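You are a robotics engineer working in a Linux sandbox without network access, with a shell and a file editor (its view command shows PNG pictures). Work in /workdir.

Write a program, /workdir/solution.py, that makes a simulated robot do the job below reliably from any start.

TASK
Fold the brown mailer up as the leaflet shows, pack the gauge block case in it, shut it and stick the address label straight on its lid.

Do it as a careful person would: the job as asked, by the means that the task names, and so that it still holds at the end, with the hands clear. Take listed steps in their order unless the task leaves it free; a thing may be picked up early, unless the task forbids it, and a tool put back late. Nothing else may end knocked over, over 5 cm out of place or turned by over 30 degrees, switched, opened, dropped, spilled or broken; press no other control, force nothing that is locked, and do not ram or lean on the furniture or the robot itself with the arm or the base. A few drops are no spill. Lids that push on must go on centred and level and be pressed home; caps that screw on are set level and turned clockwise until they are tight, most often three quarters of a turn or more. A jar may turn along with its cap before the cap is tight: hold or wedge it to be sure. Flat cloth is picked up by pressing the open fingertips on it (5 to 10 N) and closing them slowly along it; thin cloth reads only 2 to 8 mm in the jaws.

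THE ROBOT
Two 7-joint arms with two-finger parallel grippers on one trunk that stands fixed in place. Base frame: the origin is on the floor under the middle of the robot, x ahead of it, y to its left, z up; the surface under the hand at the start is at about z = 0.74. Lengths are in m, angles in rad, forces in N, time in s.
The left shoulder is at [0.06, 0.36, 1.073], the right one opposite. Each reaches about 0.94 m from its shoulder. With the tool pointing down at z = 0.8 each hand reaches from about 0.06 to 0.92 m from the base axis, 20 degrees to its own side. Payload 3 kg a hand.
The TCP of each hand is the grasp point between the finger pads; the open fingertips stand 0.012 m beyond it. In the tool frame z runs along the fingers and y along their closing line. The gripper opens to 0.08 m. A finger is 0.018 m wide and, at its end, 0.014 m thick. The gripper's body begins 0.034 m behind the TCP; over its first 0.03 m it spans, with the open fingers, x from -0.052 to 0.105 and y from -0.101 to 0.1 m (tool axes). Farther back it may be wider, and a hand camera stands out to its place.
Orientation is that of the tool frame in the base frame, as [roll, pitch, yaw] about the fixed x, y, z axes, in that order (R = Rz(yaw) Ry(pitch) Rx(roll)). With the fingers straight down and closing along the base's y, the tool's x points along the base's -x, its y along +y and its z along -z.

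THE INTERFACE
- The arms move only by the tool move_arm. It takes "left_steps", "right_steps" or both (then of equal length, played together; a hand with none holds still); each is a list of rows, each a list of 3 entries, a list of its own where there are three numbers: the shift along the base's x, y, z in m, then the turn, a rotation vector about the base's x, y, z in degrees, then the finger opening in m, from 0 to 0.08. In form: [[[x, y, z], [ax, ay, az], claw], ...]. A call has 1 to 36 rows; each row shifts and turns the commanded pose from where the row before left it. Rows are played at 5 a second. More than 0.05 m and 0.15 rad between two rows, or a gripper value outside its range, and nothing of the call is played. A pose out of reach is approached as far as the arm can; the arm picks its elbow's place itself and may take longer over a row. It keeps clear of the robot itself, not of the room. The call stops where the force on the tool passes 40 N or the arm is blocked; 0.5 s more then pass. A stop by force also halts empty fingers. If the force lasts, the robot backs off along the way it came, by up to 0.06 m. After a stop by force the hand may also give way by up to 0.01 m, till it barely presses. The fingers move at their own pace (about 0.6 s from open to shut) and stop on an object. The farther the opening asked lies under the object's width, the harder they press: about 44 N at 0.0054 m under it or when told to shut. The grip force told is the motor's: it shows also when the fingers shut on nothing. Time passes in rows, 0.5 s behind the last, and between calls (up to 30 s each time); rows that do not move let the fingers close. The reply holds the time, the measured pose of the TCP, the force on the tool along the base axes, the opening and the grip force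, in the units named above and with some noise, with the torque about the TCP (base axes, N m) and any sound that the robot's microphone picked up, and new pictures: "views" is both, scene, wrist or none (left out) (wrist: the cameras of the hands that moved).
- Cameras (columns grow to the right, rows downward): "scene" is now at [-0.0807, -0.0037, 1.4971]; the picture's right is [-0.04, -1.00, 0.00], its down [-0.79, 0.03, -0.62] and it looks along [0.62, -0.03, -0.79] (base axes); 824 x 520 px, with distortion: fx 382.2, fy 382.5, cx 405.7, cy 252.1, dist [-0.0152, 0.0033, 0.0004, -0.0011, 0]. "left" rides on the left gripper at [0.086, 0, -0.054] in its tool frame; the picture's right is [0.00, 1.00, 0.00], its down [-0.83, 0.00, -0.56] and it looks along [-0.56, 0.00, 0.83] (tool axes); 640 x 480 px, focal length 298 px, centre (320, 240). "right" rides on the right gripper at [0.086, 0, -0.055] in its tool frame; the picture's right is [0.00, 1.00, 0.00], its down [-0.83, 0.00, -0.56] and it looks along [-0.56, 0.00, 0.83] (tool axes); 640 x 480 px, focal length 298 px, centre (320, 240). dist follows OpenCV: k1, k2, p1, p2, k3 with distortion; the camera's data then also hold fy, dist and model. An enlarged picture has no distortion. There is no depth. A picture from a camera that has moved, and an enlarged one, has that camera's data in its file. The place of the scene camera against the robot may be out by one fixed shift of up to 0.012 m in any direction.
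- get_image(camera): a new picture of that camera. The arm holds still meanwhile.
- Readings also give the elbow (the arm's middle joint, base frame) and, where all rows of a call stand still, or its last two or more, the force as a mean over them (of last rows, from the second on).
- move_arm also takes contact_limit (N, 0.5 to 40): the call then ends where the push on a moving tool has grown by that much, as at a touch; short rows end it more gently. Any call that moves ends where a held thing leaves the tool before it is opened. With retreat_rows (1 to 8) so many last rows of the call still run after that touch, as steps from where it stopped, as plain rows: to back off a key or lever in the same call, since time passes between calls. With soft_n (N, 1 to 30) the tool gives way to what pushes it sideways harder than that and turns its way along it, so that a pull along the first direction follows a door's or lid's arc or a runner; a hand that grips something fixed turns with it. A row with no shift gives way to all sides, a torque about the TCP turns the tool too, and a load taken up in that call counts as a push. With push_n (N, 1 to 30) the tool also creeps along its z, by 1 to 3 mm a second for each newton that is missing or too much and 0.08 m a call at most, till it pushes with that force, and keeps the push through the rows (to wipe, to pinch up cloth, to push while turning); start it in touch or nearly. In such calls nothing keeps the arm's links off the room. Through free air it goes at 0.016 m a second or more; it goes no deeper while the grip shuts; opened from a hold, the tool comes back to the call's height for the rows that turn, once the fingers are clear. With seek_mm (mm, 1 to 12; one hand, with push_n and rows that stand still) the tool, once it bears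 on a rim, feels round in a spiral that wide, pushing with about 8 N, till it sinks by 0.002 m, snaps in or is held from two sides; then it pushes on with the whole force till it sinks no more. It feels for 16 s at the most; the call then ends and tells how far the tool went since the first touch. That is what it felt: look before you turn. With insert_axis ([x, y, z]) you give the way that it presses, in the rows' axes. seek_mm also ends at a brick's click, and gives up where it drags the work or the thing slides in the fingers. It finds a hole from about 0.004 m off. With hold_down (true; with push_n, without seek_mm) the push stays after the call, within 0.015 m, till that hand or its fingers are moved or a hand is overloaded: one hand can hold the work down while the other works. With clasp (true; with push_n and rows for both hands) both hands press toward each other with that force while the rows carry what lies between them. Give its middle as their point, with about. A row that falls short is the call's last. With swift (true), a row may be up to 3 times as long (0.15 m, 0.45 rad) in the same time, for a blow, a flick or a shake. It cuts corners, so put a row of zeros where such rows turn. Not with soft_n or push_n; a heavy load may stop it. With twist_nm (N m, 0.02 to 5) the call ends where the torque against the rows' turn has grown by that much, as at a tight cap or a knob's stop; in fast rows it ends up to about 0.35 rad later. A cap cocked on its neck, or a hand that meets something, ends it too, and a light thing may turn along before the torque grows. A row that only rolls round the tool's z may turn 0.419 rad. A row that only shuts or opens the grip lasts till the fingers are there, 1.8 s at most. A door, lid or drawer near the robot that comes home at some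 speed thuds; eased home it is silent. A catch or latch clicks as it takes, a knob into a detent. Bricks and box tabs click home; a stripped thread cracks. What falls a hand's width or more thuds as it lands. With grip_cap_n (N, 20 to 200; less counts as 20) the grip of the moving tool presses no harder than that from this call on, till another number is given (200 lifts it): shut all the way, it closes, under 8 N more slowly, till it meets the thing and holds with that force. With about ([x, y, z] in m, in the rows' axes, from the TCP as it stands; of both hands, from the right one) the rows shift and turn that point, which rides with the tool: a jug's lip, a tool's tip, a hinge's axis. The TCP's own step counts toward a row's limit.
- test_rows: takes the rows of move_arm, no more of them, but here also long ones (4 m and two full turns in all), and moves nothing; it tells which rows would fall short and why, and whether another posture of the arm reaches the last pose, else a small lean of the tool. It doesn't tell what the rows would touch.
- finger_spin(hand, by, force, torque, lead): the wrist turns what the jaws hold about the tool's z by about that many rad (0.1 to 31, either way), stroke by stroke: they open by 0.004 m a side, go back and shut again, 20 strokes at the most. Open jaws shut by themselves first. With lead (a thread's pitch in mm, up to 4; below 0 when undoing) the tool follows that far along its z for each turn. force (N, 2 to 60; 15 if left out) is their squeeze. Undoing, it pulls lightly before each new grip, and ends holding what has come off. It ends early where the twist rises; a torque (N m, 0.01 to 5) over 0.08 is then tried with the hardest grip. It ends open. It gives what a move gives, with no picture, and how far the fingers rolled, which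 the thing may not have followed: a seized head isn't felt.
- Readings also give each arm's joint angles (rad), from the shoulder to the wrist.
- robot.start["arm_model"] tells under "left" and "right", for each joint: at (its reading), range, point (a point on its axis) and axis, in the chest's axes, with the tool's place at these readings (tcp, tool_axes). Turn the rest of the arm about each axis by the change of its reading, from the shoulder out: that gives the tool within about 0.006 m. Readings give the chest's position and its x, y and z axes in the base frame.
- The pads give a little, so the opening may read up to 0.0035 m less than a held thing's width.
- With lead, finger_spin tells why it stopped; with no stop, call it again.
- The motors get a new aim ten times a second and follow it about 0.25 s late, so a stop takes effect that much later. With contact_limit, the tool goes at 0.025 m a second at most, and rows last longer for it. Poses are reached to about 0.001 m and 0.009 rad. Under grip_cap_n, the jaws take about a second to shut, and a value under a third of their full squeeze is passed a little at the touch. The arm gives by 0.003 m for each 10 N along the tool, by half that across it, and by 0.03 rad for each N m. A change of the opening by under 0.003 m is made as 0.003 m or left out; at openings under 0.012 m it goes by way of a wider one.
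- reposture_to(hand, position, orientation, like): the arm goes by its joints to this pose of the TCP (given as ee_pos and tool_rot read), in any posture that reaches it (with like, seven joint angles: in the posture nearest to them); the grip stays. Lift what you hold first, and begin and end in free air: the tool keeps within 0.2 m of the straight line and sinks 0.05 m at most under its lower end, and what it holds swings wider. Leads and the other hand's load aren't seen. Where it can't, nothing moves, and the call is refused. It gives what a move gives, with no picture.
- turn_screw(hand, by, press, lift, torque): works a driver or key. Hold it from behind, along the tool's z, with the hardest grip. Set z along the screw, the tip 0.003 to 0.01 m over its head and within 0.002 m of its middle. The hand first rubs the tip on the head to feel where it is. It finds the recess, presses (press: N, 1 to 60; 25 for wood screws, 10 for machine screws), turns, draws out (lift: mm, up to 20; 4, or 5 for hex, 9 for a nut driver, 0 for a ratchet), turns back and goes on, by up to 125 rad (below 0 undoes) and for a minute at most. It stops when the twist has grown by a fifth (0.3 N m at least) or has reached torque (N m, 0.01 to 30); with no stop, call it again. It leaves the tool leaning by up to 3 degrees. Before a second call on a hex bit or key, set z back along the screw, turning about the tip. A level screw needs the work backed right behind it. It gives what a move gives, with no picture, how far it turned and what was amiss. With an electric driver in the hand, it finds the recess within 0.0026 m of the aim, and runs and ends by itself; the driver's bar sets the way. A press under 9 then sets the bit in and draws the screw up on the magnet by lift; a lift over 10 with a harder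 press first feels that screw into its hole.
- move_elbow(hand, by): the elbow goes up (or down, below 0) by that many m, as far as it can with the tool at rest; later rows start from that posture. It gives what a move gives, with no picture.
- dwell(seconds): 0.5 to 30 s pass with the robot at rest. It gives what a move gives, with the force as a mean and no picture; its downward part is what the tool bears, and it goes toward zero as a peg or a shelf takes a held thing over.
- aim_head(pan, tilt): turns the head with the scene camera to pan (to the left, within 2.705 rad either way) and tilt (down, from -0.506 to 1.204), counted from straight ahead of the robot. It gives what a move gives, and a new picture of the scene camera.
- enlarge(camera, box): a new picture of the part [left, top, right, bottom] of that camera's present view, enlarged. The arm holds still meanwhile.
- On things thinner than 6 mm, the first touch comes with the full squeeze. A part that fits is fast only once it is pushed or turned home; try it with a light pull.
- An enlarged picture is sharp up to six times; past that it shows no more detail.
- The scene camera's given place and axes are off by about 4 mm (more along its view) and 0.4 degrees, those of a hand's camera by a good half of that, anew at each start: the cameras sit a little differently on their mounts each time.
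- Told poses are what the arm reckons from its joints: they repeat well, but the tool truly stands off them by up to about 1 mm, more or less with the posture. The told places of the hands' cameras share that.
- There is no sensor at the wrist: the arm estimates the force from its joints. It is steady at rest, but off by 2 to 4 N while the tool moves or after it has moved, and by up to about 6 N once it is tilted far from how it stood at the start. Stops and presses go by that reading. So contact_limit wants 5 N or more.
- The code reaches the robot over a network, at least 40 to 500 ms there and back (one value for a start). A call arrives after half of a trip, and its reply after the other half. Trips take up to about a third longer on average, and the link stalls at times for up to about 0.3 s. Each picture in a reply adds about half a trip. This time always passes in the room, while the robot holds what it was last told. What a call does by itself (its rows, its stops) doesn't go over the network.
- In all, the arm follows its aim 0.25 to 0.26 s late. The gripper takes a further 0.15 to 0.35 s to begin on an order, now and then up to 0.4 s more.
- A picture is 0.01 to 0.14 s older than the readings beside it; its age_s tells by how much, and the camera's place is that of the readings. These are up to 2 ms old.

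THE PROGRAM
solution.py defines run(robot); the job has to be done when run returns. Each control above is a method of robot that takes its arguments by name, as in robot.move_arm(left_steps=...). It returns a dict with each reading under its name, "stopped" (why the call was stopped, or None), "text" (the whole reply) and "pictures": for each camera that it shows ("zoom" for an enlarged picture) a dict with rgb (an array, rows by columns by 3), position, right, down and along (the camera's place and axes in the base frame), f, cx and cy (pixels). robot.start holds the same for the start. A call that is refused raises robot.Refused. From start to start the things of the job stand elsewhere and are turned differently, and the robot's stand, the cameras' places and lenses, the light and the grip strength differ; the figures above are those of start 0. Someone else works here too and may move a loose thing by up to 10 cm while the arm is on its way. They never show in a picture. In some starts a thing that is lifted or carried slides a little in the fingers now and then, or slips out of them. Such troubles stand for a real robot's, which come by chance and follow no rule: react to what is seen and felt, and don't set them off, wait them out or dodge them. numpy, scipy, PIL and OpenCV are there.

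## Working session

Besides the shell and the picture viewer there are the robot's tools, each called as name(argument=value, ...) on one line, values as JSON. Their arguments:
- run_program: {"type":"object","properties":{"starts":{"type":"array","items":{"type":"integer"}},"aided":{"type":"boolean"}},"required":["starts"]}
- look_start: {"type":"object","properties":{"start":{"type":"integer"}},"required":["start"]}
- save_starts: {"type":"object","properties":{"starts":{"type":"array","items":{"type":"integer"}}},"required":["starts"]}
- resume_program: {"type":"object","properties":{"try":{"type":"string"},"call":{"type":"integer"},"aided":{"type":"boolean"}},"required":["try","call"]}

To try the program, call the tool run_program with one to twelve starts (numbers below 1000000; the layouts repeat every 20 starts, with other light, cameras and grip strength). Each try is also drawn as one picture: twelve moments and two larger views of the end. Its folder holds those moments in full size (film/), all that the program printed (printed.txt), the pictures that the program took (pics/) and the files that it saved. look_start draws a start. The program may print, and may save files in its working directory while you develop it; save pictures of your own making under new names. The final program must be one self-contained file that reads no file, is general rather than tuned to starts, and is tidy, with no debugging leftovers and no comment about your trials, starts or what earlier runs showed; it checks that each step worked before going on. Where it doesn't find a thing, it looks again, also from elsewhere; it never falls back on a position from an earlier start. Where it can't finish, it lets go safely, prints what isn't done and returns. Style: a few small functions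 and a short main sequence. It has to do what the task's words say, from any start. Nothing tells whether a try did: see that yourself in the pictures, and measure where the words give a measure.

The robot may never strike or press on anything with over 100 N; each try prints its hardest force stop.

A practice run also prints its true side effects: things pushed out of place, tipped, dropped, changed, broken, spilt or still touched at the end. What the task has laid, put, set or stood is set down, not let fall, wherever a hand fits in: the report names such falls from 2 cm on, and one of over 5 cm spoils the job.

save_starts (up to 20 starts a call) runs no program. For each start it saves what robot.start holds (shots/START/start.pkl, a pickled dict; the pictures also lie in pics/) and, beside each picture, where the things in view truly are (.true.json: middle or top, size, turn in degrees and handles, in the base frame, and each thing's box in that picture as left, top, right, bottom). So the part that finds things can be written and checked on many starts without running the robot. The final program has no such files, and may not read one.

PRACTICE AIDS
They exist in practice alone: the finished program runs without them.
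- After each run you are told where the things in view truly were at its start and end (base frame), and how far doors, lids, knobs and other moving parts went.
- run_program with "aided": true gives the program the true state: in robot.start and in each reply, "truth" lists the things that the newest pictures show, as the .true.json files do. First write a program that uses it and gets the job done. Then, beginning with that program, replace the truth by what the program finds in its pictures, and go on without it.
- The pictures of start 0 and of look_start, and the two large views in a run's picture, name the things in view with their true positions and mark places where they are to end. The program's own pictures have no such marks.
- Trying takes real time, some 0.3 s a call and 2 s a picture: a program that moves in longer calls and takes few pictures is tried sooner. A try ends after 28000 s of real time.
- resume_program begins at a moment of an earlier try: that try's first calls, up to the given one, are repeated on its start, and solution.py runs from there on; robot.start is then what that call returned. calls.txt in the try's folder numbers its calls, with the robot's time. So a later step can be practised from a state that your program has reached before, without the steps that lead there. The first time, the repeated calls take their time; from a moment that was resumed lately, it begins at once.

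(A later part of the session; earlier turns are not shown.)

run_program(starts=[87,98,82,93,80,91,85,86,88,90,97,84], aided=true)

```text
start 87: the program ran to its end; ended at 1420 s after 754 calls; force stops 1, the hardest at 40 N; side effects: gauge block case was let fall 3 cm into its place; picture: runs/090_start87/film.png
truly, at the start (base frame, m): brown mailer middle [0.562, -0.181, 0.741], turned -77.0 degrees; gauge block case middle [0.733, -0.317, 0.752], turned 11.0 degrees; brown mailer inside top [0.566, -0.18, 0.743], turned -77.0 degrees; address label middle [0.686, 0.148, 0.815], turned -104.0 degrees; small round plug gauge middle [0.58, -0.507, 0.786], turned -90.0 degrees; square plug gauge middle [0.524, -0.507, 0.786], turned -90.0 degrees; triangle plug gauge middle [0.636, -0.507, 0.786], turned -90.0 degrees; label feeder middle [0.728, 0.138, 0.777], turned -104.0 degrees; large round plug gauge middle [0.692, -0.507, 0.786], turned -90.0 degrees; gauge holder middle [0.608, -0.507, 0.748], turned -90.0 degrees; brown mailer right inner wall middle [0.599, -0.345, 0.741], turned to 0.0 degrees (shut 90.0, open 0.0); brown mailer right wall top middle [0.593, -0.318, 0.741], turned to 0.0 degrees (shut 90.0, open 0.0); brown mailer right front ear middle [0.512, -0.302, 0.741], turned to -0.0 degrees (shut 90.0, open 0.0); brown mailer right outer wall middle [0.587, -0.291, 0.741], turned to -0.0 degrees (shut 90.0, open 0.0); brown mailer right back ear middle [0.659, -0.269, 0.741], turned to 0.0 degrees (shut 90.0, open 0.0); valve block middle [0.598, -0.662, 0.753], turned -90.0 degrees
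truly, at the end (base frame, m): brown mailer middle [0.489, -0.043, 0.741], turned -92.0 degrees; address label middle [0.491, -0.065, 0.79], turned -91.0 degrees; square plug gauge middle [0.524, -0.507, 0.786], turned -90.0 degrees; small round plug gauge middle [0.58, -0.507, 0.786], turned -90.0 degrees; triangle plug gauge middle [0.636, -0.507, 0.786], turned -90.0 degrees; gauge holder middle [0.608, -0.507, 0.748], turned -90.0 degrees; brown mailer right wall top middle [0.487, -0.128, 0.791], turned to 79.3 degrees (shut 90.0, open 0.0); large round plug gauge middle [0.692, -0.507, 0.786], turned -90.0 degrees; brown mailer right front ear middle [0.457, -0.127, 0.765], turned to 89.4 degrees (shut 90.0, open 0.0); brown mailer right outer wall middle [0.487, -0.131, 0.766], turned to 89.5 degrees (shut 90.0, open 0.0); brown mailer right inner wall middle [0.487, -0.124, 0.768], turned to 99.7 degrees (shut 90.0, open 0.0); brown mailer right lid wing middle [0.487, -0.119, 0.77], turned to 92.7 degrees (shut 90.0, open 0.0); valve block middle [0.598, -0.662, 0.753], turned -90.0 degrees
truly, parts that move: brown mailer right inner wall turns from 90 (shut) to 0 (open) degrees: 0 at the start, 0 to 126.6 on the way, 99.7 at the end; brown mailer right wall top turns from 90 (shut) to 0 (open) degrees: 0 at the start, 0 to 80.1 on the way, 79.3 at the end; brown mailer right front ear turns from 90 (shut) to 0 (open) degrees: -0 at the start, -27.9 to 155.1 on the way, 89.4 at the end; brown mailer right outer wall turns from 90 (shut) to 0 (open) degrees: -0 at the start, -0.1 to 90.6 on the way, 89.5 at the end; brown mailer right back ear turns from 90 (shut) to 0 (open) degrees: 0 at the start, -28.1 to 148.6 on the way, 89.4 at the end; brown mailer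 front wall turns from 90 (shut) to 0 (open) degrees: 0 at the start, 0 to 146.7 on the way, 89.3 at the end; brown mailer left outer wall turns from 90 (shut) to 0 (open) degrees: -0 at the start, -0.1 to 90.6 on the way, 89.4 at the end; brown mailer left front ear turns from 90 (shut) to 0 (open) degrees: -0 at the start, -27.9 to 155.3 on the way, 89.4 at the end

start 98: the program ran to its end; ended at 1948 s after 1010 calls; force stops 4, the hardest at 40 N; side effects: none; picture: runs/090_start98/film.png
truly, at the start (base frame, m): brown mailer middle [0.489, 0.065, 0.741], turned 126.0 degrees; gauge block case middle [0.59, -0.266, 0.752], turned -172.0 degrees; brown mailer inside top [0.486, 0.062, 0.743], turned 126.0 degrees; address label middle [0.541, 0.257, 0.815], turned -79.0 degrees; label feeder middle [0.583, 0.265, 0.777], turned -79.0 degrees; small round plug gauge middle [0.53, -0.357, 0.786], turned -90.0 degrees; square plug gauge middle [0.474, -0.357, 0.786], turned -90.0 degrees; brown mailer right front ear middle [0.488, 0.196, 0.741], turned to -0.0 degrees (shut 90.0, open 0.0); triangle plug gauge middle [0.586, -0.357, 0.786], turned -90.0 degrees; brown mailer left lid wing middle [0.421, -0.102, 0.741], turned to 0.0 degrees (shut 90.0, open 0.0); brown mailer right wall top middle [0.407, 0.179, 0.741], turned to 0.0 degrees (shut 90.0, open 0.0); brown mailer left back ear middle [0.491, -0.067, 0.741], turned to 0.0 degrees (shut 90.0, open 0.0); brown mailer right outer wall middle [0.423, 0.156, 0.741], turned to 0.0 degrees (shut 90.0, open 0.0); brown mailer right inner wall middle [0.391, 0.201, 0.741], turned to 0.0 degrees (shut 90.0, open 0.0); brown mailer left inner wall middle [0.588, -0.071,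 0.741], turned to 0.0 degrees (shut 90.0, open 0.0); large round plug gauge middle [0.642, -0.357, 0.786], turned -90.0 degrees
truly, at the end (base frame, m): brown mailer middle [0.582, 0.076, 0.741], turned -83.0 degrees; address label middle [0.587, 0.055, 0.79], turned -82.0 degrees; square plug gauge middle [0.474, -0.357, 0.786], turned -90.0 degrees; small round plug gauge middle [0.53, -0.357, 0.786], turned -90.0 degrees; triangle plug gauge middle [0.586, -0.357, 0.786], turned -90.0 degrees; valve block middle [0.548, -0.512, 0.753], turned -90.0 degrees; gauge holder middle [0.558, -0.357, 0.748], turned -90.0 degrees; large round plug gauge middle [0.642, -0.357, 0.786], turned -90.0 degrees; label feeder middle [0.583, 0.265, 0.777], turned -79.0 degrees; brown mailer left wall top middle [0.571, 0.161, 0.791], turned to 81.3 degrees (shut 90.0, open 0.0); brown mailer left front ear middle [0.542, 0.157, 0.765], turned to 89.4 degrees (shut 90.0, open 0.0); brown mailer left outer wall middle [0.571, 0.164, 0.766], turned to 89.5 degrees (shut 90.0, open 0.0); brown mailer left inner wall middle [0.572, 0.157, 0.767], turned to 97.8 degrees (shut 90.0, open 0.0); brown mailer left lid wing middle [0.573, 0.151, 0.771], turned to 93.7 degrees (shut 90.0, open 0.0)
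truly, parts that move: brown mailer right front ear turns from 90 (shut) to 0 (open) degrees: -0 at the start, -47 to 154.1 on the way, 89.4 at the end; brown mailer left lid wing turns from 90 (shut) to 0 (open) degrees: 0 at the start, 0 to 159.6 on the way, 93.7 at the end; brown mailer right wall top turns from 90 (shut) to 0 (open) degrees: 0 at the start, 0 to 87.3 on the way, 85.4 at the end; brown mailer left back ear turns from 90 (shut) to 0 (open) degrees: 0 at the start, -25.9 to 150.1 on the way, 89.5 at the end; brown mailer right outer wall turns from 90 (shut) to 0 (open) degrees: 0 at the start, -1.2 to 90.6 on the way, 89.4 at the end; brown mailer right inner wall turns from 90 (shut) to 0 (open) degrees: 0 at the start, 0 to 137.2 on the way, 93.7 at the end; brown mailer left inner wall turns from 90 (shut) to 0 (open) degrees: 0 at the start, 0 to 112.8 on the way, 97.8 at the end; brown mailer left wall top turns from 90 (shut) to 0 (open) degrees: 0 at the start, -0.6 to 82.1 on the way, 81.3 at the end

start 82: the program did not end by itself; ended at 377 s after 202 calls; force stops 0; side effects: none; picture: runs/090_start82/film.png
truly, at the start (base frame, m): brown mailer middle [0.54, -0.134, 0.741], turned -63.0 degrees; gauge block case middle [0.811, -0.262, 0.752], turned 168.0 degrees; brown mailer inside top [0.544, -0.133, 0.743], turned -63.0 degrees; address label middle [0.688, 0.26, 0.815], turned -79.0 degrees; small round plug gauge middle [0.58, -0.357, 0.786], turned -90.0 degrees; triangle plug gauge middle [0.636, -0.357, 0.786], turned -90.0 degrees; square plug gauge middle [0.524, -0.357, 0.786], turned -90.0 degrees; large round plug gauge middle [0.692, -0.357, 0.786], turned -90.0 degrees; brown mailer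 left lid wing middle [0.633, 0.02, 0.741], turned to 0.0 degrees (shut 90.0, open 0.0); brown mailer left back ear middle [0.558, -0.004, 0.741], turned to 0.0 degrees (shut 90.0, open 0.0); gauge holder middle [0.608, -0.357, 0.748], turned -90.0 degrees; brown mailer right inner wall middle [0.618, -0.284, 0.741], turned to 0.0 degrees (shut 90.0, open 0.0); brown mailer right wall top middle [0.605, -0.259, 0.741], turned to 0.0 degrees (shut 90.0, open 0.0); label feeder middle [0.731, 0.268, 0.777], turned -79.0 degrees; brown mailer right outer wall middle [0.592, -0.235, 0.741], turned to -0.0 degrees (shut 90.0, open 0.0); brown mailer right front ear middle [0.523, -0.265, 0.741], turned to -0.0 degrees (shut 90.0, open 0.0)
truly, at the end (base frame, m): brown mailer middle [0.469, -0.106, 0.742], turned -90.0 degrees; gauge block case middle [0.811, -0.262, 0.752], turned 168.0 degrees; brown mailer inside top [0.473, -0.106, 0.743], turned -90.0 degrees; address label middle [0.688, 0.26, 0.815], turned -79.0 degrees; brown mailer right lid wing middle [0.527, -0.201, 0.842], turned to 0.5 degrees (shut 90.0, open 0.0); brown mailer left lid wing middle [0.528, -0.012, 0.843], turned to 0.0 degrees (shut 90.0, open 0.0); brown mailer tuck flap middle [0.532, -0.107, 0.913], turned to 1.3 degrees (shut 90.0, open 0.0); square plug gauge middle [0.524, -0.357, 0.786], turned -90.0 degrees; small round plug gauge middle [0.58, -0.357, 0.786], turned -90.0 degrees; brown mailer lid middle [0.528, -0.107, 0.841], turned to 0.3 degrees (shut 90.0, open 0.0); triangle plug gauge middle [0.636, -0.357, 0.786], turned -90.0 degrees; brown mailer right back ear middle [0.527, -0.214, 0.764], turned to -12.0 degrees (shut 90.0, open 0.0); brown mailer left back ear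 middle [0.529, 0.0, 0.764], turned to -12.0 degrees (shut 90.0, open 0.0); brown mailer left inner wall middle [0.47, 0.062, 0.742], turned to 0.6 degrees (shut 90.0, open 0.0); brown mailer right inner wall middle [0.468, -0.275, 0.742], turned to -0.0 degrees (shut 90.0, open 0.0); brown mailer left front ear middle [0.409, 0.0, 0.764], turned to -18.1 degrees (shut 90.0, open 0.0)
truly, parts that move: brown mailer left lid wing turns from 90 (shut) to 0 (open) degrees: 0 at the start, 0 to 0 on the way, 0 at the end; brown mailer left back ear turns from 90 (shut) to 0 (open) degrees: 0 at the start, -27.8 to 0.1 on the way, -12 at the end; brown mailer right inner wall turns from 90 (shut) to 0 (open) degrees: 0 at the start, 0 to 0 on the way, -0 at the end; brown mailer right wall top turns from 90 (shut) to 0 (open) degrees: 0 at the start, 0 to 0 on the way, -0 at the end; brown mailer right outer wall turns from 90 (shut) to 0 (open) degrees: -0 at the start, -0 to 3.2 on the way, 0 at the end; brown mailer right front ear turns from 90 (shut) to 0 (open) degrees: -0 at the start, -38.7 to 0.1 on the way, -18.1 at the end; brown mailer right back ear turns from 90 (shut) to 0 (open) degrees: 0 at the start, -27.8 to 0.5 on the way, -12 at the end; brown mailer front wall turns from 90 (shut) to 0 (open) degrees: 0 at the start, 0 to 149.2 on the way, 87.3 at the end

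start 93: the program ran to its end; ended at 1896 s after 1047 calls; force stops 0; side effects: none; picture: runs/090_start93/film.png
truly, at the start (base frame, m): brown mailer middle [0.394, 0.046, 0.741], turned -91.0 degrees; gauge block case middle [0.594, -0.193, 0.752], turned -79.0 degrees; brown mailer inside top [0.398, 0.046, 0.743], turned -91.0 degrees; address label middle [0.494, 0.316, 0.815], turned -90.0 degrees; large round plug gauge middle [0.542, -0.307, 0.786], turned -90.0 degrees; label feeder middle [0.537, 0.316, 0.777], turned -90.0 degrees; brown mailer right lid wing middle [0.545, -0.052, 0.741], turned to 0.0 degrees (shut 90.0, open 0.0); triangle plug gauge middle [0.486, -0.307, 0.786], turned -90.0 degrees; brown mailer right back ear middle [0.467, -0.063, 0.741], turned to 0.0 degrees (shut 90.0, open 0.0); small round plug gauge middle [0.43, -0.307, 0.786], turned -90.0 degrees; brown mailer tuck flap middle [0.618, 0.04, 0.741], turned to -0.0 degrees (shut 90.0, open 0.0); brown mailer lid middle [0.546, 0.042, 0.741], turned to -0.0 degrees (shut 90.0, open 0.0); mailer leaflet middle [0.776, 0.091, 0.873], turned -88.0 degrees; gauge holder middle [0.458, -0.307, 0.748], turned -90.0 degrees; brown mailer right inner wall middle [0.39, -0.122, 0.741], turned to 0.0 degrees (shut 90.0, open 0.0); brown mailer right wall top middle [0.39, -0.094, 0.741], turned to 0.0 degrees (shut 90.0, open 0.0)
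truly, at the end (base frame, m): brown mailer middle [0.381, 0.077, 0.741], turned -69.0 degrees; gauge block case middle [0.51, -0.067, 0.752], turned 2.0 degrees; brown mailer inside top [0.385, 0.078, 0.743], turned -69.0 degrees; address label middle [0.494, 0.316, 0.815], turned -90.0 degrees; small round plug gauge middle [0.43, -0.307, 0.786], turned -90.0 degrees; square plug gauge middle [0.374, -0.307, 0.786], turned -90.0 degrees; triangle plug gauge middle [0.486, -0.307, 0.786], turned -90.0 degrees; valve block middle [0.448, -0.462, 0.753], turned -90.0 degrees; large round plug gauge middle [0.542, -0.307, 0.786], turned -90.0 degrees; label feeder middle [0.537, 0.316, 0.777], turned -90.0 degrees; gauge holder middle [0.458, -0.307, 0.748], turned -90.0 degrees; brown mailer left lid wing middle [0.387, 0.161, 0.843], turned to 93.2 degrees (shut 90.0, open 0.0); brown mailer tuck flap middle [0.431, 0.095, 0.913], turned to 1.1 degrees (shut 90.0, open 0.0); brown mailer left wall top middle [0.351, 0.157, 0.791], turned to 79.1 degrees (shut 90.0, open 0.0); brown mailer left outer wall middle [0.35, 0.16, 0.766], turned to 89.5 degrees (shut 90.0, open 0.0); brown mailer lid middle [0.43, 0.096, 0.841], turned to -0.2 degrees (shut 90.0, open 0.0)
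truly, parts that move: brown mailer right lid wing turns from 90 (shut) to 0 (open) degrees: 0 at the start, 0 to 159.8 on the way, 93.8 at the end; brown mailer right back ear turns from 90 (shut) to 0 (open) degrees: 0 at the start, -29.6 to 149.8 on the way, 89.4 at the end; brown mailer tuck flap turns from 90 (shut) to 0 (open) degrees: -0 at the start, -0 to 1.7 on the way, 1.1 at the end; brown mailer lid turns from 90 (shut) to 0 (open) degrees: -0 at the start, -0.7 to 7.3 on the way, -0.2 at the end; brown mailer right inner wall turns from 90 (shut) to 0 (open) degrees: 0 at the start, 0 to 110.7 on the way, 98 at the end; brown mailer right wall top turns from 90 (shut) to 0 (open) degrees: 0 at the start, 0 to 81.3 on the way, 81.1 at the end; brown mailer left inner wall turns from 90 (shut) to 0 (open) degrees: 0 at the start, 0 to 130.4 on the way, 99.9 at the end; brown mailer left wall top turns from 90 (shut) to 0 (open) degrees: 0 at the start, -0.7 to 81 on the way, 79.1 at the end

start 80: the program ran to its end; ended at 1489 s after 917 calls; force stops 0; side effects: none; picture: runs/090_start80/film.png
truly, at the start (base frame, m): brown mailer middle [0.465, -0.04, 0.741], turned -104.0 degrees; gauge block case middle [0.558, -0.265, 0.752], turned -106.0 degrees; brown mailer inside top [0.469, -0.041, 0.743], turned -104.0 degrees; address label middle [0.559, 0.198, 0.815], turned -59.0 degrees; large round plug gauge middle [0.592, -0.407, 0.786], turned -90.0 degrees; label feeder middle [0.596, 0.22, 0.777], turned -59.0 degrees; triangle plug gauge middle [0.536, -0.407, 0.786], turned -90.0 degrees; brown mailer right lid wing middle [0.59, -0.169, 0.741], turned to 0.0 degrees (shut 90.0, open 0.0); small round plug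 gauge middle [0.48, -0.407, 0.786], turned -90.0 degrees; brown mailer right back ear middle [0.512, -0.162, 0.741], turned to 0.0 degrees (shut 90.0, open 0.0); brown mailer left inner wall middle [0.506, 0.123, 0.741], turned to 0.0 degrees (shut 90.0, open 0.0); brown mailer left back ear middle [0.564, 0.046, 0.741], turned to 0.0 degrees (shut 90.0, open 0.0); brown mailer left wall top middle [0.499, 0.097, 0.741], turned to 0.0 degrees (shut 90.0, open 0.0); mailer leaflet middle [0.836, 0.059, 0.873], turned -94.0 degrees; gauge holder middle [0.508, -0.407, 0.748], turned -90.0 degrees; brown mailer left outer wall middle [0.492, 0.07, 0.741], turned to -0.0 degrees (shut 90.0, open 0.0)
truly, at the end (base frame, m): brown mailer middle [0.409, -0.025, 0.741], turned -70.0 degrees; gauge block case middle [0.559, -0.072, 0.752], turned -76.0 degrees; brown mailer inside top [0.413, -0.024, 0.743], turned -70.0 degrees; address label middle [0.559, 0.198, 0.815], turned -59.0 degrees; square plug gauge middle [0.424, -0.407, 0.786], turned -90.0 degrees; small round plug gauge middle [0.48, -0.407, 0.786], turned -90.0 degrees; triangle plug gauge middle [0.536, -0.407, 0.786], turned -90.0 degrees; gauge holder middle [0.508, -0.407, 0.748], turned -90.0 degrees; large round plug gauge middle [0.592, -0.407, 0.786], turned -90.0 degrees; valve block middle [0.498, -0.562, 0.753], turned -90.0 degrees; label feeder middle [0.596, 0.22, 0.777], turned -59.0 degrees; brown mailer right lid wing middle [0.469, -0.084, 0.843], turned to 94.1 degrees (shut 90.0, open 0.0); brown mailer right wall top middle [0.439, -0.105, 0.791], turned to 85.0 degrees (shut 90.0, open 0.0); brown mailer left lid wing middle [0.416, 0.059, 0.843], turned to 93.1 degrees (shut 90.0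, open 0.0); brown mailer right front ear middle [0.411, -0.115, 0.765], turned to 89.4 degrees (shut 90.0, open 0.0); brown mailer right outer wall middle [0.44, -0.108, 0.766], turned to 89.4 degrees (shut 90.0, open 0.0)
truly, parts that move: brown mailer right lid wing turns from 90 (shut) to 0 (open) degrees: 0 at the start, 0 to 159.9 on the way, 94.1 at the end; brown mailer right back ear turns from 90 (shut) to 0 (open) degrees: 0 at the start, -29.4 to 150.8 on the way, 89.4 at the end; brown mailer left inner wall turns from 90 (shut) to 0 (open) degrees: 0 at the start, 0 to 128.6 on the way, 92.8 at the end; brown mailer left back ear turns from 90 (shut) to 0 (open) degrees: 0 at the start, -29.4 to 147.6 on the way, 89.4 at the end; brown mailer left wall top turns from 90 (shut) to 0 (open) degrees: 0 at the start, -0.6 to 88.6 on the way, 86.3 at the end; brown mailer left outer wall turns from 90 (shut) to 0 (open) degrees: -0 at the start, -0 to 90.6 on the way, 89.4 at the end; brown mailer tuck flap turns from 90 (shut) to 0 (open) degrees: -0 at the start, -0 to 1.9 on the way, 1 at the end; brown mailer lid turns from 90 (shut) to 0 (open) degrees: -0 at the start, -0.4 to 7 on the way, -0.1 at the end

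start 91: the program ran to its end; ended at 2031 s after 929 calls; force stops 0; side effects: none; picture: runs/090_start91/film.png
truly, at the start (base frame, m): brown mailer middle [0.491, -0.011, 0.741], turned 74.0 degrees; gauge block case middle [0.521, -0.216, 0.752], turned 39.0 degrees; brown mailer inside top [0.487, -0.01, 0.743], turned 74.0 degrees; address label middle [0.581, 0.273, 0.815], turned -62.0 degrees; small round plug gauge middle [0.48, -0.357, 0.786], turned -90.0 degrees; square plug gauge middle [0.424, -0.357, 0.786], turned -90.0 degrees; triangle plug gauge middle [0.536, -0.357, 0.786], turned -90.0 degrees; brown mailer left inner wall middle [0.443, -0.172, 0.741], turned to 0.0 degrees (shut 90.0, open 0.0); brown mailer left wall top middle [0.451, -0.146, 0.741], turned to 0.0 degrees (shut 90.0, open 0.0); large round plug gauge middle [0.592, -0.357, 0.786], turned -90.0 degrees; gauge holder middle [0.508, -0.357, 0.748], turned -90.0 degrees; brown mailer left outer wall middle [0.459, -0.12, 0.741], turned to -0.0 degrees (shut 90.0, open 0.0); brown mailer left front ear middle [0.533, -0.136, 0.741], turned to -0.0 degrees (shut 90.0, open 0.0); brown mailer left back ear middle [0.388, -0.093, 0.741], turned to 0.0 degrees (shut 90.0, open 0.0); label feeder middle [0.619, 0.294, 0.777], turned -62.0 degrees; brown mailer front wall middle [0.564, -0.033, 0.741], turned to 0.0 degrees (shut 90.0, open 0.0)
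truly, at the end (base frame, m): brown mailer middle [0.424, 0.043, 0.741], turned -73.0 degrees; address label middle [0.581, 0.273, 0.815], turned -62.0 degrees; square plug gauge middle [0.424, -0.357, 0.786], turned -90.0 degrees; small round plug gauge middle [0.48, -0.357, 0.786], turned -90.0 degrees; triangle plug gauge middle [0.536, -0.357, 0.786], turned -90.0 degrees; gauge holder middle [0.508, -0.357, 0.748], turned -90.0 degrees; valve block middle [0.498, -0.512, 0.753], turned -90.0 degrees; large round plug gauge middle [0.592, -0.357, 0.786], turned -90.0 degrees; label feeder middle [0.619, 0.294, 0.777], turned -62.0 degrees; brown mailer left wall top middle [0.399, 0.124, 0.791], turned to 83.3 degrees (shut 90.0, open 0.0); brown mailer left lid wing middle [0.398, 0.114, 0.79], turned to 94.8 degrees (shut 90.0, open 0.0); brown mailer left outer wall middle [0.398, 0.127, 0.766], turned to 89.5 degrees (shut 90.0, open 0.0); brown mailer left inner wall middle [0.4, 0.12, 0.767], turned to 95.8 degrees (shut 90.0, open 0.0); brown mailer left front ear middle [0.37, 0.115, 0.765], turned to 89.4 degrees (shut 90.0, open 0.0); brown mailer lid middle [0.427, 0.043, 0.806], turned to 70.4 degrees (shut 90.0, open 0.0)
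truly, parts that move: brown mailer left inner wall turns from 90 (shut) to 0 (open) degrees: 0 at the start, 0 to 130 on the way, 95.8 at the end; brown mailer left wall top turns from 90 (shut) to 0 (open) degrees: 0 at the start, -0.6 to 88.6 on the way, 83.3 at the end; brown mailer left outer wall turns from 90 (shut) to 0 (open) degrees: -0 at the start, -0.1 to 90.5 on the way, 89.5 at the end; brown mailer left front ear turns from 90 (shut) to 0 (open) degrees: -0 at the start, -48.6 to 150.4 on the way, 89.4 at the end; brown mailer left back ear turns from 90 (shut) to 0 (open) degrees: 0 at the start, -27.8 to 150.8 on the way, 89.4 at the end; brown mailer front wall turns from 90 (shut) to 0 (open) degrees: 0 at the start, 0 to 151.8 on the way, 89.3 at the end; brown mailer left lid wing turns from 90 (shut) to 0 (open) degrees: 0 at the start, 0 to 160.6 on the way, 94.8 at the end; brown mailer right lid wing turns from 90 (shut) to 0 (open) degrees: 0 at the start, 0 to 158.7 on the way, 93.7 at the end

start 85: the program ran to its end; ended at 1592 s after 761 calls; force stops 0; side effects: none; picture: runs/090_start85/film.png
truly, at the start (base frame, m): brown mailer middle [0.49, -0.062, 0.741], turned -137.0 degrees; gauge block case middle [0.575, -0.328, 0.752], turned 11.0 degrees; brown mailer inside top [0.493, -0.065, 0.743], turned -137.0 degrees; address label middle [0.639, 0.133, 0.815], turned -96.0 degrees; brown mailer right lid wing middle [0.524, -0.239, 0.741], turned to 0.0 degrees (shut 90.0, open 0.0); brown mailer right back ear middle [0.462, -0.19, 0.741], turned to 0.0 degrees (shut 90.0, open 0.0); label feeder middle [0.681, 0.129, 0.777], turned -96.0 degrees; brown mailer right wall top middle [0.386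, -0.157, 0.741], turned to 0.0 degrees (shut 90.0, open 0.0); brown mailer lid middle [0.593, -0.174, 0.741], turned to -0.0 degrees (shut 90.0, open 0.0); brown mailer right outer wall middle [0.407, -0.138, 0.741], turned to -0.0 degrees (shut 90.0, open 0.0); brown mailer right inner wall middle [0.366, -0.175, 0.741], turned to 0.0 degrees (shut 90.0, open 0.0); brown mailer back wall middle [0.542, -0.119, 0.741], turned to -0.0 degrees (shut 90.0, open 0.0); brown mailer tuck flap middle [0.641, -0.227, 0.741], turned to -0.0 degrees (shut 90.0, open 0.0); brown mailer left inner wall middle [0.614, 0.052, 0.741], turned to 0.0 degrees (shut 90.0, open 0.0); square plug gauge middle [0.474, -0.507, 0.786], turned -90.0 degrees; small round plug gauge middle [0.53, -0.507, 0.786], turned -90.0 degrees
truly, at the end (base frame, m): brown mailer middle [0.504, -0.053, 0.741], turned -90.0 degrees; address label middle [0.505, -0.073, 0.79], turned -90.0 degrees; square plug gauge middle [0.474, -0.507, 0.786], turned -90.0 degrees; small round plug gauge middle [0.53, -0.507, 0.786], turned -90.0 degrees; triangle plug gauge middle [0.586, -0.507, 0.786], turned -90.0 degrees; gauge holder middle [0.558, -0.507, 0.748], turned -90.0 degrees; large round plug gauge middle [0.642, -0.507, 0.786], turned -90.0 degrees; brown mailer right wall top middle [0.504, -0.139, 0.791], turned to 87.1 degrees (shut 90.0, open 0.0); brown mailer right front ear middle [0.474, -0.139, 0.765], turned to 89.4 degrees (shut 90.0, open 0.0); valve block middle [0.548, -0.662, 0.753], turned -90.0 degrees; brown mailer right outer wall middle [0.504, -0.142, 0.766], turned to 89.4 degrees (shut 90.0, open 0.0); brown mailer right inner wall middle [0.504, -0.135, 0.767], turned to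 92.0 degrees (shut 90.0, open 0.0); brown mailer right lid wing middle [0.504, -0.131, 0.77], turned to 88.7 degrees (shut 90.0, open 0.0)
truly, parts that move: brown mailer right lid wing turns from 90 (shut) to 0 (open) degrees: 0 at the start, 0 to 159.4 on the way, 88.7 at the end; brown mailer right back ear turns from 90 (shut) to 0 (open) degrees: 0 at the start, -27.8 to 150.8 on the way, 89.4 at the end; brown mailer right wall top turns from 90 (shut) to 0 (open) degrees: 0 at the start, 0 to 88.9 on the way, 87.1 at the end; brown mailer lid turns from 90 (shut) to 0 (open) degrees: -0 at the start, -1.3 to 91.5 on the way, 91.5 at the end; brown mailer right outer wall turns from 90 (shut) to 0 (open) degrees: -0 at the start, -0.1 to 90.6 on the way, 89.4 at the end; brown mailer right inner wall turns from 90 (shut) to 0 (open) degrees: 0 at the start, 0 to 132.2 on the way, 92 at the end; brown mailer back wall turns from 90 (shut) to 0 (open) degrees: -0 at the start, -0 to 148.2 on the way, 91.2 at the end; brown mailer tuck flap turns from 90 (shut) to 0 (open) degrees: -0 at the start, -0 to 109.2 on the way, 87.9 at the end

start 86: the program ran to its end; ended at 1645 s after 859 calls; force stops 2, the hardest at 42 N; side effects: none; picture: runs/090_start86/film.png
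truly, at the start (base frame, m): brown mailer middle [0.375, -0.031, 0.741], turned -121.0 degrees; gauge block case middle [0.52, -0.303, 0.752], turned 168.0 degrees; brown mailer inside top [0.378, -0.033, 0.743], turned -121.0 degrees; address label middle [0.526, 0.205, 0.815], turned -95.0 degrees; large round plug gauge middle [0.542, -0.457, 0.786], turned -90.0 degrees; triangle plug gauge middle [0.486, -0.457, 0.786], turned -90.0 degrees; label feeder middle [0.569, 0.201, 0.777], turned -95.0 degrees; small round plug gauge middle [0.43, -0.457, 0.786], turned -90.0 degrees; gauge holder middle [0.458, -0.457, 0.748], turned -90.0 degrees; square plug gauge middle [0.374, -0.457, 0.786], turned -90.0 degrees; brown mailer left inner wall middle [0.461, 0.114, 0.741], turned to 0.0 degrees (shut 90.0, open 0.0); brown mailer right lid wing middle [0.458, -0.191, 0.741], turned to 0.0 degrees (shut 90.0, open 0.0); brown mailer tuck flap middle [0.567, -0.146, 0.741], turned to -0.0 degrees (shut 90.0, open 0.0); brown mailer left wall top middle [0.447, 0.09, 0.741], turned to 0.0 degrees (shut 90.0, open 0.0); brown mailer left outer wall middle [0.433, 0.066, 0.741], turned to -0.0 degrees (shut 90.0, open 0.0); brown mailer left back ear middle [0.495, 0.023, 0.741], turned to 0.0 degrees (shut 90.0, open 0.0)
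truly, at the end (base frame, m): brown mailer middle [0.439, -0.024, 0.741], turned -68.0 degrees; address label middle [0.449, -0.042, 0.79], turned -67.0 degrees; small round plug gauge middle [0.43, -0.457, 0.786], turned -90.0 degrees; square plug gauge middle [0.374, -0.457, 0.786], turned -90.0 degrees; triangle plug gauge middle [0.486, -0.457, 0.786], turned -90.0 degrees; large round plug gauge middle [0.542, -0.457, 0.786], turned -90.0 degrees; gauge holder middle [0.458, -0.457, 0.748], turned -90.0 degrees; valve block middle [0.448, -0.612, 0.753], turned -90.0 degrees; label feeder middle [0.569, 0.201, 0.777], turned -95.0 degrees; brown mailer right wall top middle [0.471, -0.102, 0.791], turned to 81.1 degrees (shut 90.0, open 0.0); brown mailer right front ear middle [0.443, -0.114, 0.765], turned to 89.4 degrees (shut 90.0, open 0.0); brown mailer right outer wall middle [0.472, -0.106, 0.766], turned to 89.5 degrees (shut 90.0, open 0.0); brown mailer right inner wall middle [0.469, -0.099, 0.767], turned to 97.9 degrees (shut 90.0, open 0.0); brown mailer right lid wing middle [0.467, -0.094, 0.771], turned to 94.2 degrees (shut 90.0, open 0.0); brown mailer left wall top middle [0.406, 0.055, 0.791], turned to 82.2 degrees (shut 90.0, open 0.0)
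truly, parts that move: brown mailer left inner wall turns from 90 (shut) to 0 (open) degrees: 0 at the start, -5.7 to 131.2 on the way, 96.9 at the end; brown mailer right lid wing turns from 90 (shut) to 0 (open) degrees: 0 at the start, 0 to 159.7 on the way, 94.2 at the end; brown mailer tuck flap turns from 90 (shut) to 0 (open) degrees: -0 at the start, -0 to 114.2 on the way, 87.9 at the end; brown mailer left wall top turns from 90 (shut) to 0 (open) degrees: 0 at the start, -9.1 to 84.6 on the way, 82.2 at the end; brown mailer left outer wall turns from 90 (shut) to 0 (open) degrees: -0 at the start, -10.8 to 90.5 on the way, 89.5 at the end; brown mailer left back ear turns from 90 (shut) to 0 (open) degrees: 0 at the start, -30.3 to 149.3 on the way, 89.4 at the end; brown mailer lid turns from 90 (shut) to 0 (open) degrees: -0 at the start, -1.6 to 91.5 on the way, 91.5 at the end; brown mailer right back ear turns from 90 (shut) to 0 (open) degrees: 0 at the start, -30.3 to 151.3 on the way, 89.4 at the end

start 88: the program ran to its end; ended at 1318 s after 732 calls; force stops 1, the hardest at 44 N; side effects: none; picture: runs/090_start88/film.png
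truly, at the start (base frame, m): brown mailer middle [0.374, -0.069, 0.741], turned -80.0 degrees; gauge block case middle [0.532, -0.291, 0.752], turned -147.0 degrees; brown mailer inside top [0.378, -0.068, 0.743], turned -80.0 degrees; address label middle [0.497, 0.179, 0.815], turned -92.0 degrees; large round plug gauge middle [0.542, -0.457, 0.786], turned -90.0 degrees; triangle plug gauge middle [0.486, -0.457, 0.786], turned -90.0 degrees; small round plug gauge middle [0.43, -0.457, 0.786], turned -90.0 degrees; mailer leaflet middle [0.81, -0.011, 0.873], turned -90.0 degrees; brown mailer right inner wall middle [0.402, -0.234, 0.741], turned to 0.0 degrees (shut 90.0, open 0.0); brown mailer right back ear middle [0.466, -0.162, 0.741], turned to 0.0 degrees (shut 90.0, open 0.0); brown mailer right lid wing middle [0.541, -0.136, 0.741], turned to 0.0 degrees (shut 90.0, open 0.0); brown mailer right wall top middle [0.397, -0.207, 0.741], turned to 0.0 degrees (shut 90.0, open 0.0); label feeder middle [0.54, 0.177, 0.777], turned -92.0 degrees; gauge holder middle [0.458, -0.457, 0.748], turned -90.0 degrees; square plug gauge middle [0.374, -0.457, 0.786], turned -90.0 degrees; brown mailer right outer wall middle [0.393, -0.18, 0.741], turned to -0.0 degrees (shut 90.0, open 0.0)
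truly, at the end (base frame, m): brown mailer middle [0.472, -0.057, 0.741], turned -68.0 degrees; address label middle [0.481, -0.076, 0.79], turned -68.0 degrees; small round plug gauge middle [0.43, -0.457, 0.786], turned -90.0 degrees; square plug gauge middle [0.374, -0.457, 0.786], turned -90.0 degrees; triangle plug gauge middle [0.486, -0.457, 0.786], turned -90.0 degrees; large round plug gauge middle [0.542, -0.457, 0.786], turned -90.0 degrees; gauge holder middle [0.458, -0.457, 0.748], turned -90.0 degrees; valve block middle [0.448, -0.612, 0.753], turned -90.0 degrees; label feeder middle [0.54, 0.177, 0.777], turned -92.0 degrees; brown mailer right wall top middle [0.504, -0.136, 0.791], turned to 84.5 degrees (shut 90.0, open 0.0); brown mailer right front ear middle [0.476, -0.147, 0.765], turned to 89.4 degrees (shut 90.0, open 0.0); brown mailer right outer wall middle [0.505, -0.139, 0.766], turned to 89.4 degrees (shut 90.0, open 0.0); brown mailer right inner wall middle [0.502, -0.132, 0.767], turned to 94.7 degrees (shut 90.0, open 0.0); brown mailer right lid wing middle [0.501, -0.128, 0.77], turned to 88.7 degrees (shut 90.0, open 0.0); brown mailer front wall middle [0.423, -0.076, 0.766], turned to 89.3 degrees (shut 90.0, open 0.0); brown mailer tuck flap middle [0.426, -0.075, 0.765], turned to 87.9 degrees (shut 90.0, open 0.0)
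truly, parts that move: brown mailer right inner wall turns from 90 (shut) to 0 (open) degrees: 0 at the start, 0 to 104 on the way, 94.7 at the end; brown mailer right back ear turns from 90 (shut) to 0 (open) degrees: 0 at the start, -24.6 to 151.6 on the way, 89.4 at the end; brown mailer right lid wing turns from 90 (shut) to 0 (open) degrees: 0 at the start, 0 to 159.3 on the way, 88.7 at the end; brown mailer right wall top turns from 90 (shut) to 0 (open) degrees: 0 at the start, 0 to 99.3 on the way, 84.5 at the end; brown mailer right outer wall turns from 90 (shut) to 0 (open) degrees: -0 at the start, -0.1 to 90.4 on the way, 89.4 at the end; brown mailer right front ear turns from 90 (shut) to 0 (open) degrees: -0 at the start, -33.2 to 151.7 on the way, 89.4 at the end; brown mailer lid turns from 90 (shut) to 0 (open) degrees: -0 at the start, -1.3 to 91.5 on the way, 91.5 at the end; brown mailer front wall turns from 90 (shut) to 0 (open) degrees: 0 at the start, 0 to 148 on the way, 89.3 at the end

start 90: the program ran to its end; ended at 1787 s after 870 calls; force stops 0; side effects: none; picture: runs/090_start90/film.png
truly, at the start (base frame, m): brown mailer middle [0.404, 0.087, 0.741], turned -114.0 degrees; gauge block case middle [0.518, -0.189, 0.752], turned 150.0 degrees; brown mailer inside top [0.408, 0.086, 0.743], turned -114.0 degrees; address label middle [0.54, 0.242, 0.815], turned -74.0 degrees; brown mailer left inner wall middle [0.472, 0.241, 0.741], turned to 0.0 degrees (shut 90.0, open 0.0); brown mailer left wall top middle [0.461, 0.216, 0.741], turned to 0.0 degrees (shut 90.0, open 0.0); brown mailer left front ear middle [0.378, 0.216, 0.741], turned to -0.0 degrees (shut 90.0, open 0.0); label feeder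 middle [0.581, 0.255, 0.777], turned -74.0 degrees; brown mailer left outer wall middle [0.45, 0.191, 0.741], turned to -0.0 degrees (shut 90.0, open 0.0); mailer leaflet middle [0.82, -0.052, 0.873], turned -94.0 degrees; large round plug gauge middle [0.542, -0.357, 0.786], turned -90.0 degrees; brown mailer left back ear middle [0.517, 0.156, 0.741], turned to 0.0 degrees (shut 90.0, open 0.0); triangle plug gauge middle [0.486, -0.357, 0.786], turned -90.0 degrees; brown mailer right lid wing middle [0.507, -0.061, 0.741], turned to 0.0 degrees (shut 90.0, open 0.0); brown mailer front wall middle [0.334, 0.118, 0.741], turned to 0.0 degrees (shut 90.0, open 0.0); brown mailer tuck flap middle [0.61, -0.003, 0.741], turned to -0.0 degrees (shut 90.0, open 0.0)
truly, at the end (base frame, m): brown mailer middle [0.36, 0.06, 0.741], turned -72.0 degrees; address label middle [0.368, 0.042, 0.79], turned -72.0 degrees; small round plug gauge middle [0.43, -0.357, 0.786], turned -90.0 degrees; square plug gauge middle [0.374, -0.357, 0.786], turned -90.0 degrees; triangle plug gauge middle [0.486, -0.357, 0.786], turned -90.0 degrees; large round plug gauge middle [0.542, -0.357, 0.786], turned -90.0 degrees; gauge holder middle [0.458, -0.357, 0.748], turned -90.0 degrees; valve block middle [0.448, -0.512, 0.753], turned -90.0 degrees; label feeder middle [0.581, 0.255, 0.777], turned -73.0 degrees; brown mailer left wall top middle [0.334, 0.141, 0.791], turned to 86.1 degrees (shut 90.0, open 0.0); brown mailer left outer wall middle [0.333, 0.144, 0.766], turned to 89.4 degrees (shut 90.0, open 0.0); brown mailer left inner wall middle [0.335, 0.137, 0.767], turned to 93.1 degrees (shut 90.0, open 0.0); brown mailer left lid wing middle [0.337, 0.132, 0.771], turned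 to 95.8 degrees (shut 90.0, open 0.0); brown mailer left front ear middle [0.305, 0.132, 0.765], turned to 89.4 degrees (shut 90.0, open 0.0); brown mailer back wall middle [0.41, 0.076, 0.766], turned to 91.2 degrees (shut 90.0, open 0.0); brown mailer lid middle [0.361, 0.06, 0.788], turned to 91.5 degrees (shut 90.0, open 0.0)
truly, parts that move: brown mailer left inner wall turns from 90 (shut) to 0 (open) degrees: 0 at the start, 0 to 130.2 on the way, 93.1 at the end; brown mailer left wall top turns from 90 (shut) to 0 (open) degrees: 0 at the start, -0.6 to 86.9 on the way, 86.1 at the end; brown mailer left front ear turns from 90 (shut) to 0 (open) degrees: -0 at the start, -40.2 to 150.7 on the way, 89.4 at the end; brown mailer left outer wall turns from 90 (shut) to 0 (open) degrees: -0 at the start, -0 to 90.6 on the way, 89.4 at the end; brown mailer left back ear turns from 90 (shut) to 0 (open) degrees: 0 at the start, -28.7 to 150.9 on the way, 89.4 at the end; brown mailer right lid wing turns from 90 (shut) to 0 (open) degrees: 0 at the start, 0 to 158.8 on the way, 93.7 at the end; brown mailer front wall turns from 90 (shut) to 0 (open) degrees: 0 at the start, 0 to 149.6 on the way, 89.3 at the end; brown mailer tuck flap turns from 90 (shut) to 0 (open) degrees: -0 at the start, -0 to 110.3 on the way, 87.9 at the end

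start 97: the program ran to its end; ended at 1370 s after 767 calls; force stops 0; side effects: none; picture: runs/090_start97/film.png
truly, at the start (base frame, m): brown mailer middle [0.42, -0.059, 0.741], turned -81.0 degrees; gauge block case middle [0.599, -0.235, 0.752], turned 111.0 degrees; brown mailer inside top [0.424, -0.058, 0.743], turned -81.0 degrees; address label middle [0.492, 0.256, 0.815], turned -119.0 degrees; large round plug gauge middle [0.592, -0.407, 0.786], turned -90.0 degrees; label feeder middle [0.53, 0.235, 0.777], turned -119.0 degrees; triangle plug gauge middle [0.536, -0.407, 0.786], turned -90.0 degrees; small round plug gauge middle [0.48, -0.407, 0.786], turned -90.0 degrees; brown mailer left lid wing middle [0.557, 0.057, 0.741], turned to 0.0 degrees (shut 90.0, open 0.0); gauge holder middle [0.508, -0.407, 0.748], turned -90.0 degrees; square plug gauge middle [0.424, -0.407, 0.786], turned -90.0 degrees; brown mailer right back ear middle [0.511, -0.154, 0.741], turned to 0.0 degrees (shut 90.0, open 0.0); brown mailer right inner wall middle [0.445, -0.225, 0.741], turned to 0.0 degrees (shut 90.0, open 0.0); brown mailer left back ear middle [0.478, 0.059, 0.741], turned to 0.0 degrees (shut 90.0, open 0.0); brown mailer right lid wing middle [0.586, -0.129, 0.741], turned to 0.0 degrees (shut 90.0, open 0.0); brown mailer right wall top middle [0.441, -0.198, 0.741], turned to 0.0 degrees (shut 90.0, open 0.0)
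truly, at the end (base frame, m): brown mailer middle [0.467, 0.011, 0.741], turned -80.0 degrees; address label middle [0.475, -0.008, 0.79], turned -80.0 degrees; square plug gauge middle [0.424, -0.407, 0.786], turned -90.0 degrees; small round plug gauge middle [0.48, -0.407, 0.786], turned -90.0 degrees; triangle plug gauge middle [0.536, -0.407, 0.786], turned -90.0 degrees; gauge holder middle [0.508, -0.407, 0.748], turned -90.0 degrees; large round plug gauge middle [0.592, -0.407, 0.786], turned -90.0 degrees; valve block middle [0.498, -0.562, 0.753], turned -90.0 degrees; label feeder middle [0.53, 0.235, 0.777], turned -119.0 degrees; brown mailer left wall top middle [0.452, 0.095, 0.791], turned to 79.9 degrees (shut 90.0, open 0.0); brown mailer left outer wall middle [0.451, 0.098, 0.766], turned to 89.5 degrees (shut 90.0, open 0.0); brown mailer left inner wall middle [0.452, 0.091, 0.768], turned to 99.1 degrees (shut 90.0, open 0.0); brown mailer left front ear middle [0.422, 0.089, 0.765], turned to 89.4 degrees (shut 90.0, open 0.0); brown mailer left lid wing middle [0.453, 0.086, 0.771], turned to 93.0 degrees (shut 90.0, open 0.0); brown mailer right wall top middle [0.482, -0.073, 0.791], turned to 87.7 degrees (shut 90.0, open 0.0); brown mailer right front ear middle [0.452, -0.078, 0.765], turned to 89.4 degrees (shut 90.0, open 0.0)
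truly, parts that move: brown mailer left lid wing turns from 90 (shut) to 0 (open) degrees: 0 at the start, 0 to 158.2 on the way, 93 at the end; brown mailer right back ear turns from 90 (shut) to 0 (open) degrees: 0 at the start, -27.8 to 150.4 on the way, 89.4 at the end; brown mailer right inner wall turns from 90 (shut) to 0 (open) degrees: 0 at the start, 0 to 138.4 on the way, 91.5 at the end; brown mailer left back ear turns from 90 (shut) to 0 (open) degrees: 0 at the start, -27.8 to 148.2 on the way, 89.4 at the end; brown mailer right lid wing turns from 90 (shut) to 0 (open) degrees: 0 at the start, 0 to 164.5 on the way, 94.1 at the end; brown mailer right wall top turns from 90 (shut) to 0 (open) degrees: 0 at the start, 0 to 89.4 on the way, 87.7 at the end; brown mailer right outer wall turns from 90 (shut) to 0 (open) degrees: -0 at the start, -0.1 to 90.6 on the way, 89.4 at the end; brown mailer right front ear turns from 90 (shut) to 0 (open) degrees: -0 at the start, -25.4 to 153.2 on the way, 89.4 at the end

start 84: the program ran to its end; ended at 1254 s after 707 calls; force stops 0; side effects: none; picture: runs/090_start84/film.png
truly, at the start (base frame, m): brown mailer middle [0.485, -0.147, 0.741], turned -93.0 degrees; gauge block case middle [0.61, -0.372, 0.752], turned 55.0 degrees; brown mailer inside top [0.489, -0.147, 0.743], turned -93.0 degrees; address label middle [0.649, 0.134, 0.815], turned -103.0 degrees; small round plug gauge middle [0.53, -0.507, 0.786], turned -90.0 degrees; square plug gauge middle [0.474, -0.507, 0.786], turned -90.0 degrees; triangle plug gauge middle [0.586, -0.507, 0.786], turned -90.0 degrees; large round plug gauge middle [0.642, -0.507, 0.786], turned -90.0 degrees; gauge holder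 middle [0.558, -0.507, 0.748], turned -90.0 degrees; brown mailer right inner wall middle [0.477, -0.315, 0.741], turned to 0.0 degrees (shut 90.0, open 0.0); brown mailer right wall top middle [0.478, -0.288, 0.741], turned to 0.0 degrees (shut 90.0, open 0.0); brown mailer right back ear middle [0.555, -0.258, 0.741], turned to 0.0 degrees (shut 90.0, open 0.0); brown mailer right outer wall middle [0.479, -0.26, 0.741], turned to -0.0 degrees (shut 90.0, open 0.0); brown mailer right lid wing middle [0.634, -0.249, 0.741], turned to 0.0 degrees (shut 90.0, open 0.0); brown mailer right front ear middle [0.404, -0.251, 0.741], turned to -0.0 degrees (shut 90.0, open 0.0); valve block middle [0.548, -0.662, 0.753], turned -90.0 degrees
truly, at the end (base frame, m): brown mailer middle [0.502, -0.074, 0.741], turned -73.0 degrees; address label middle [0.51, -0.095, 0.79], turned -74.0 degrees; square plug gauge middle [0.474, -0.507, 0.786], turned -90.0 degrees; small round plug gauge middle [0.53, -0.507, 0.786], turned -90.0 degrees; triangle plug gauge middle [0.586, -0.507, 0.786], turned -90.0 degrees; gauge holder middle [0.558, -0.507, 0.748], turned -90.0 degrees; large round plug gauge middle [0.642, -0.507, 0.786], turned -90.0 degrees; brown mailer right wall top middle [0.527, -0.156, 0.791], turned to 84.5 degrees (shut 90.0, open 0.0); brown mailer right front ear middle [0.498, -0.164, 0.765], turned to 89.4 degrees (shut 90.0, open 0.0); brown mailer right outer wall middle [0.528, -0.159, 0.766], turned to 89.4 degrees (shut 90.0, open 0.0); brown mailer right inner wall middle [0.526, -0.152, 0.767], turned to 94.6 degrees (shut 90.0, open 0.0); valve block middle [0.548, -0.662, 0.753], turned -90.0 degrees; brown mailer right lid wing middle [0.524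, -0.146, 0.771], turned to 95.0 degrees (shut 90.0, open 0.0); brown mailer front wall middle [0.452, -0.089, 0.766], turned to 89.4 degrees (shut 90.0, open 0.0); brown mailer tuck flap middle [0.455, -0.089, 0.765], turned to 87.9 degrees (shut 90.0, open 0.0); brown mailer lid middle [0.503, -0.074, 0.788], turned to 91.5 degrees (shut 90.0, open 0.0)
truly, parts that move: brown mailer right inner wall turns from 90 (shut) to 0 (open) degrees: 0 at the start, 0 to 135.3 on the way, 94.6 at the end; brown mailer right wall top turns from 90 (shut) to 0 (open) degrees: 0 at the start, 0 to 86.4 on the way, 84.5 at the end; brown mailer right back ear turns from 90 (shut) to 0 (open) degrees: 0 at the start, -25.4 to 153.5 on the way, 89.4 at the end; brown mailer right outer wall turns from 90 (shut) to 0 (open) degrees: -0 at the start, -0.1 to 90.6 on the way, 89.4 at the end; brown mailer right lid wing turns from 90 (shut) to 0 (open) degrees: 0 at the start, 0 to 161.2 on the way, 95 at the end; brown mailer right front ear turns from 90 (shut) to 0 (open) degrees: -0 at the start, -40.5 to 151.5 on the way, 89.4 at the end; brown mailer front wall turns from 90 (shut) to 0 (open) degrees: 0 at the start, 0 to 149.7 on the way, 89.4 at the end; brown mailer left front ear turns from 90 (shut) to 0 (open) degrees: -0 at the start, -40.5 to 150.2 on the way, 89.4 at the end
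```

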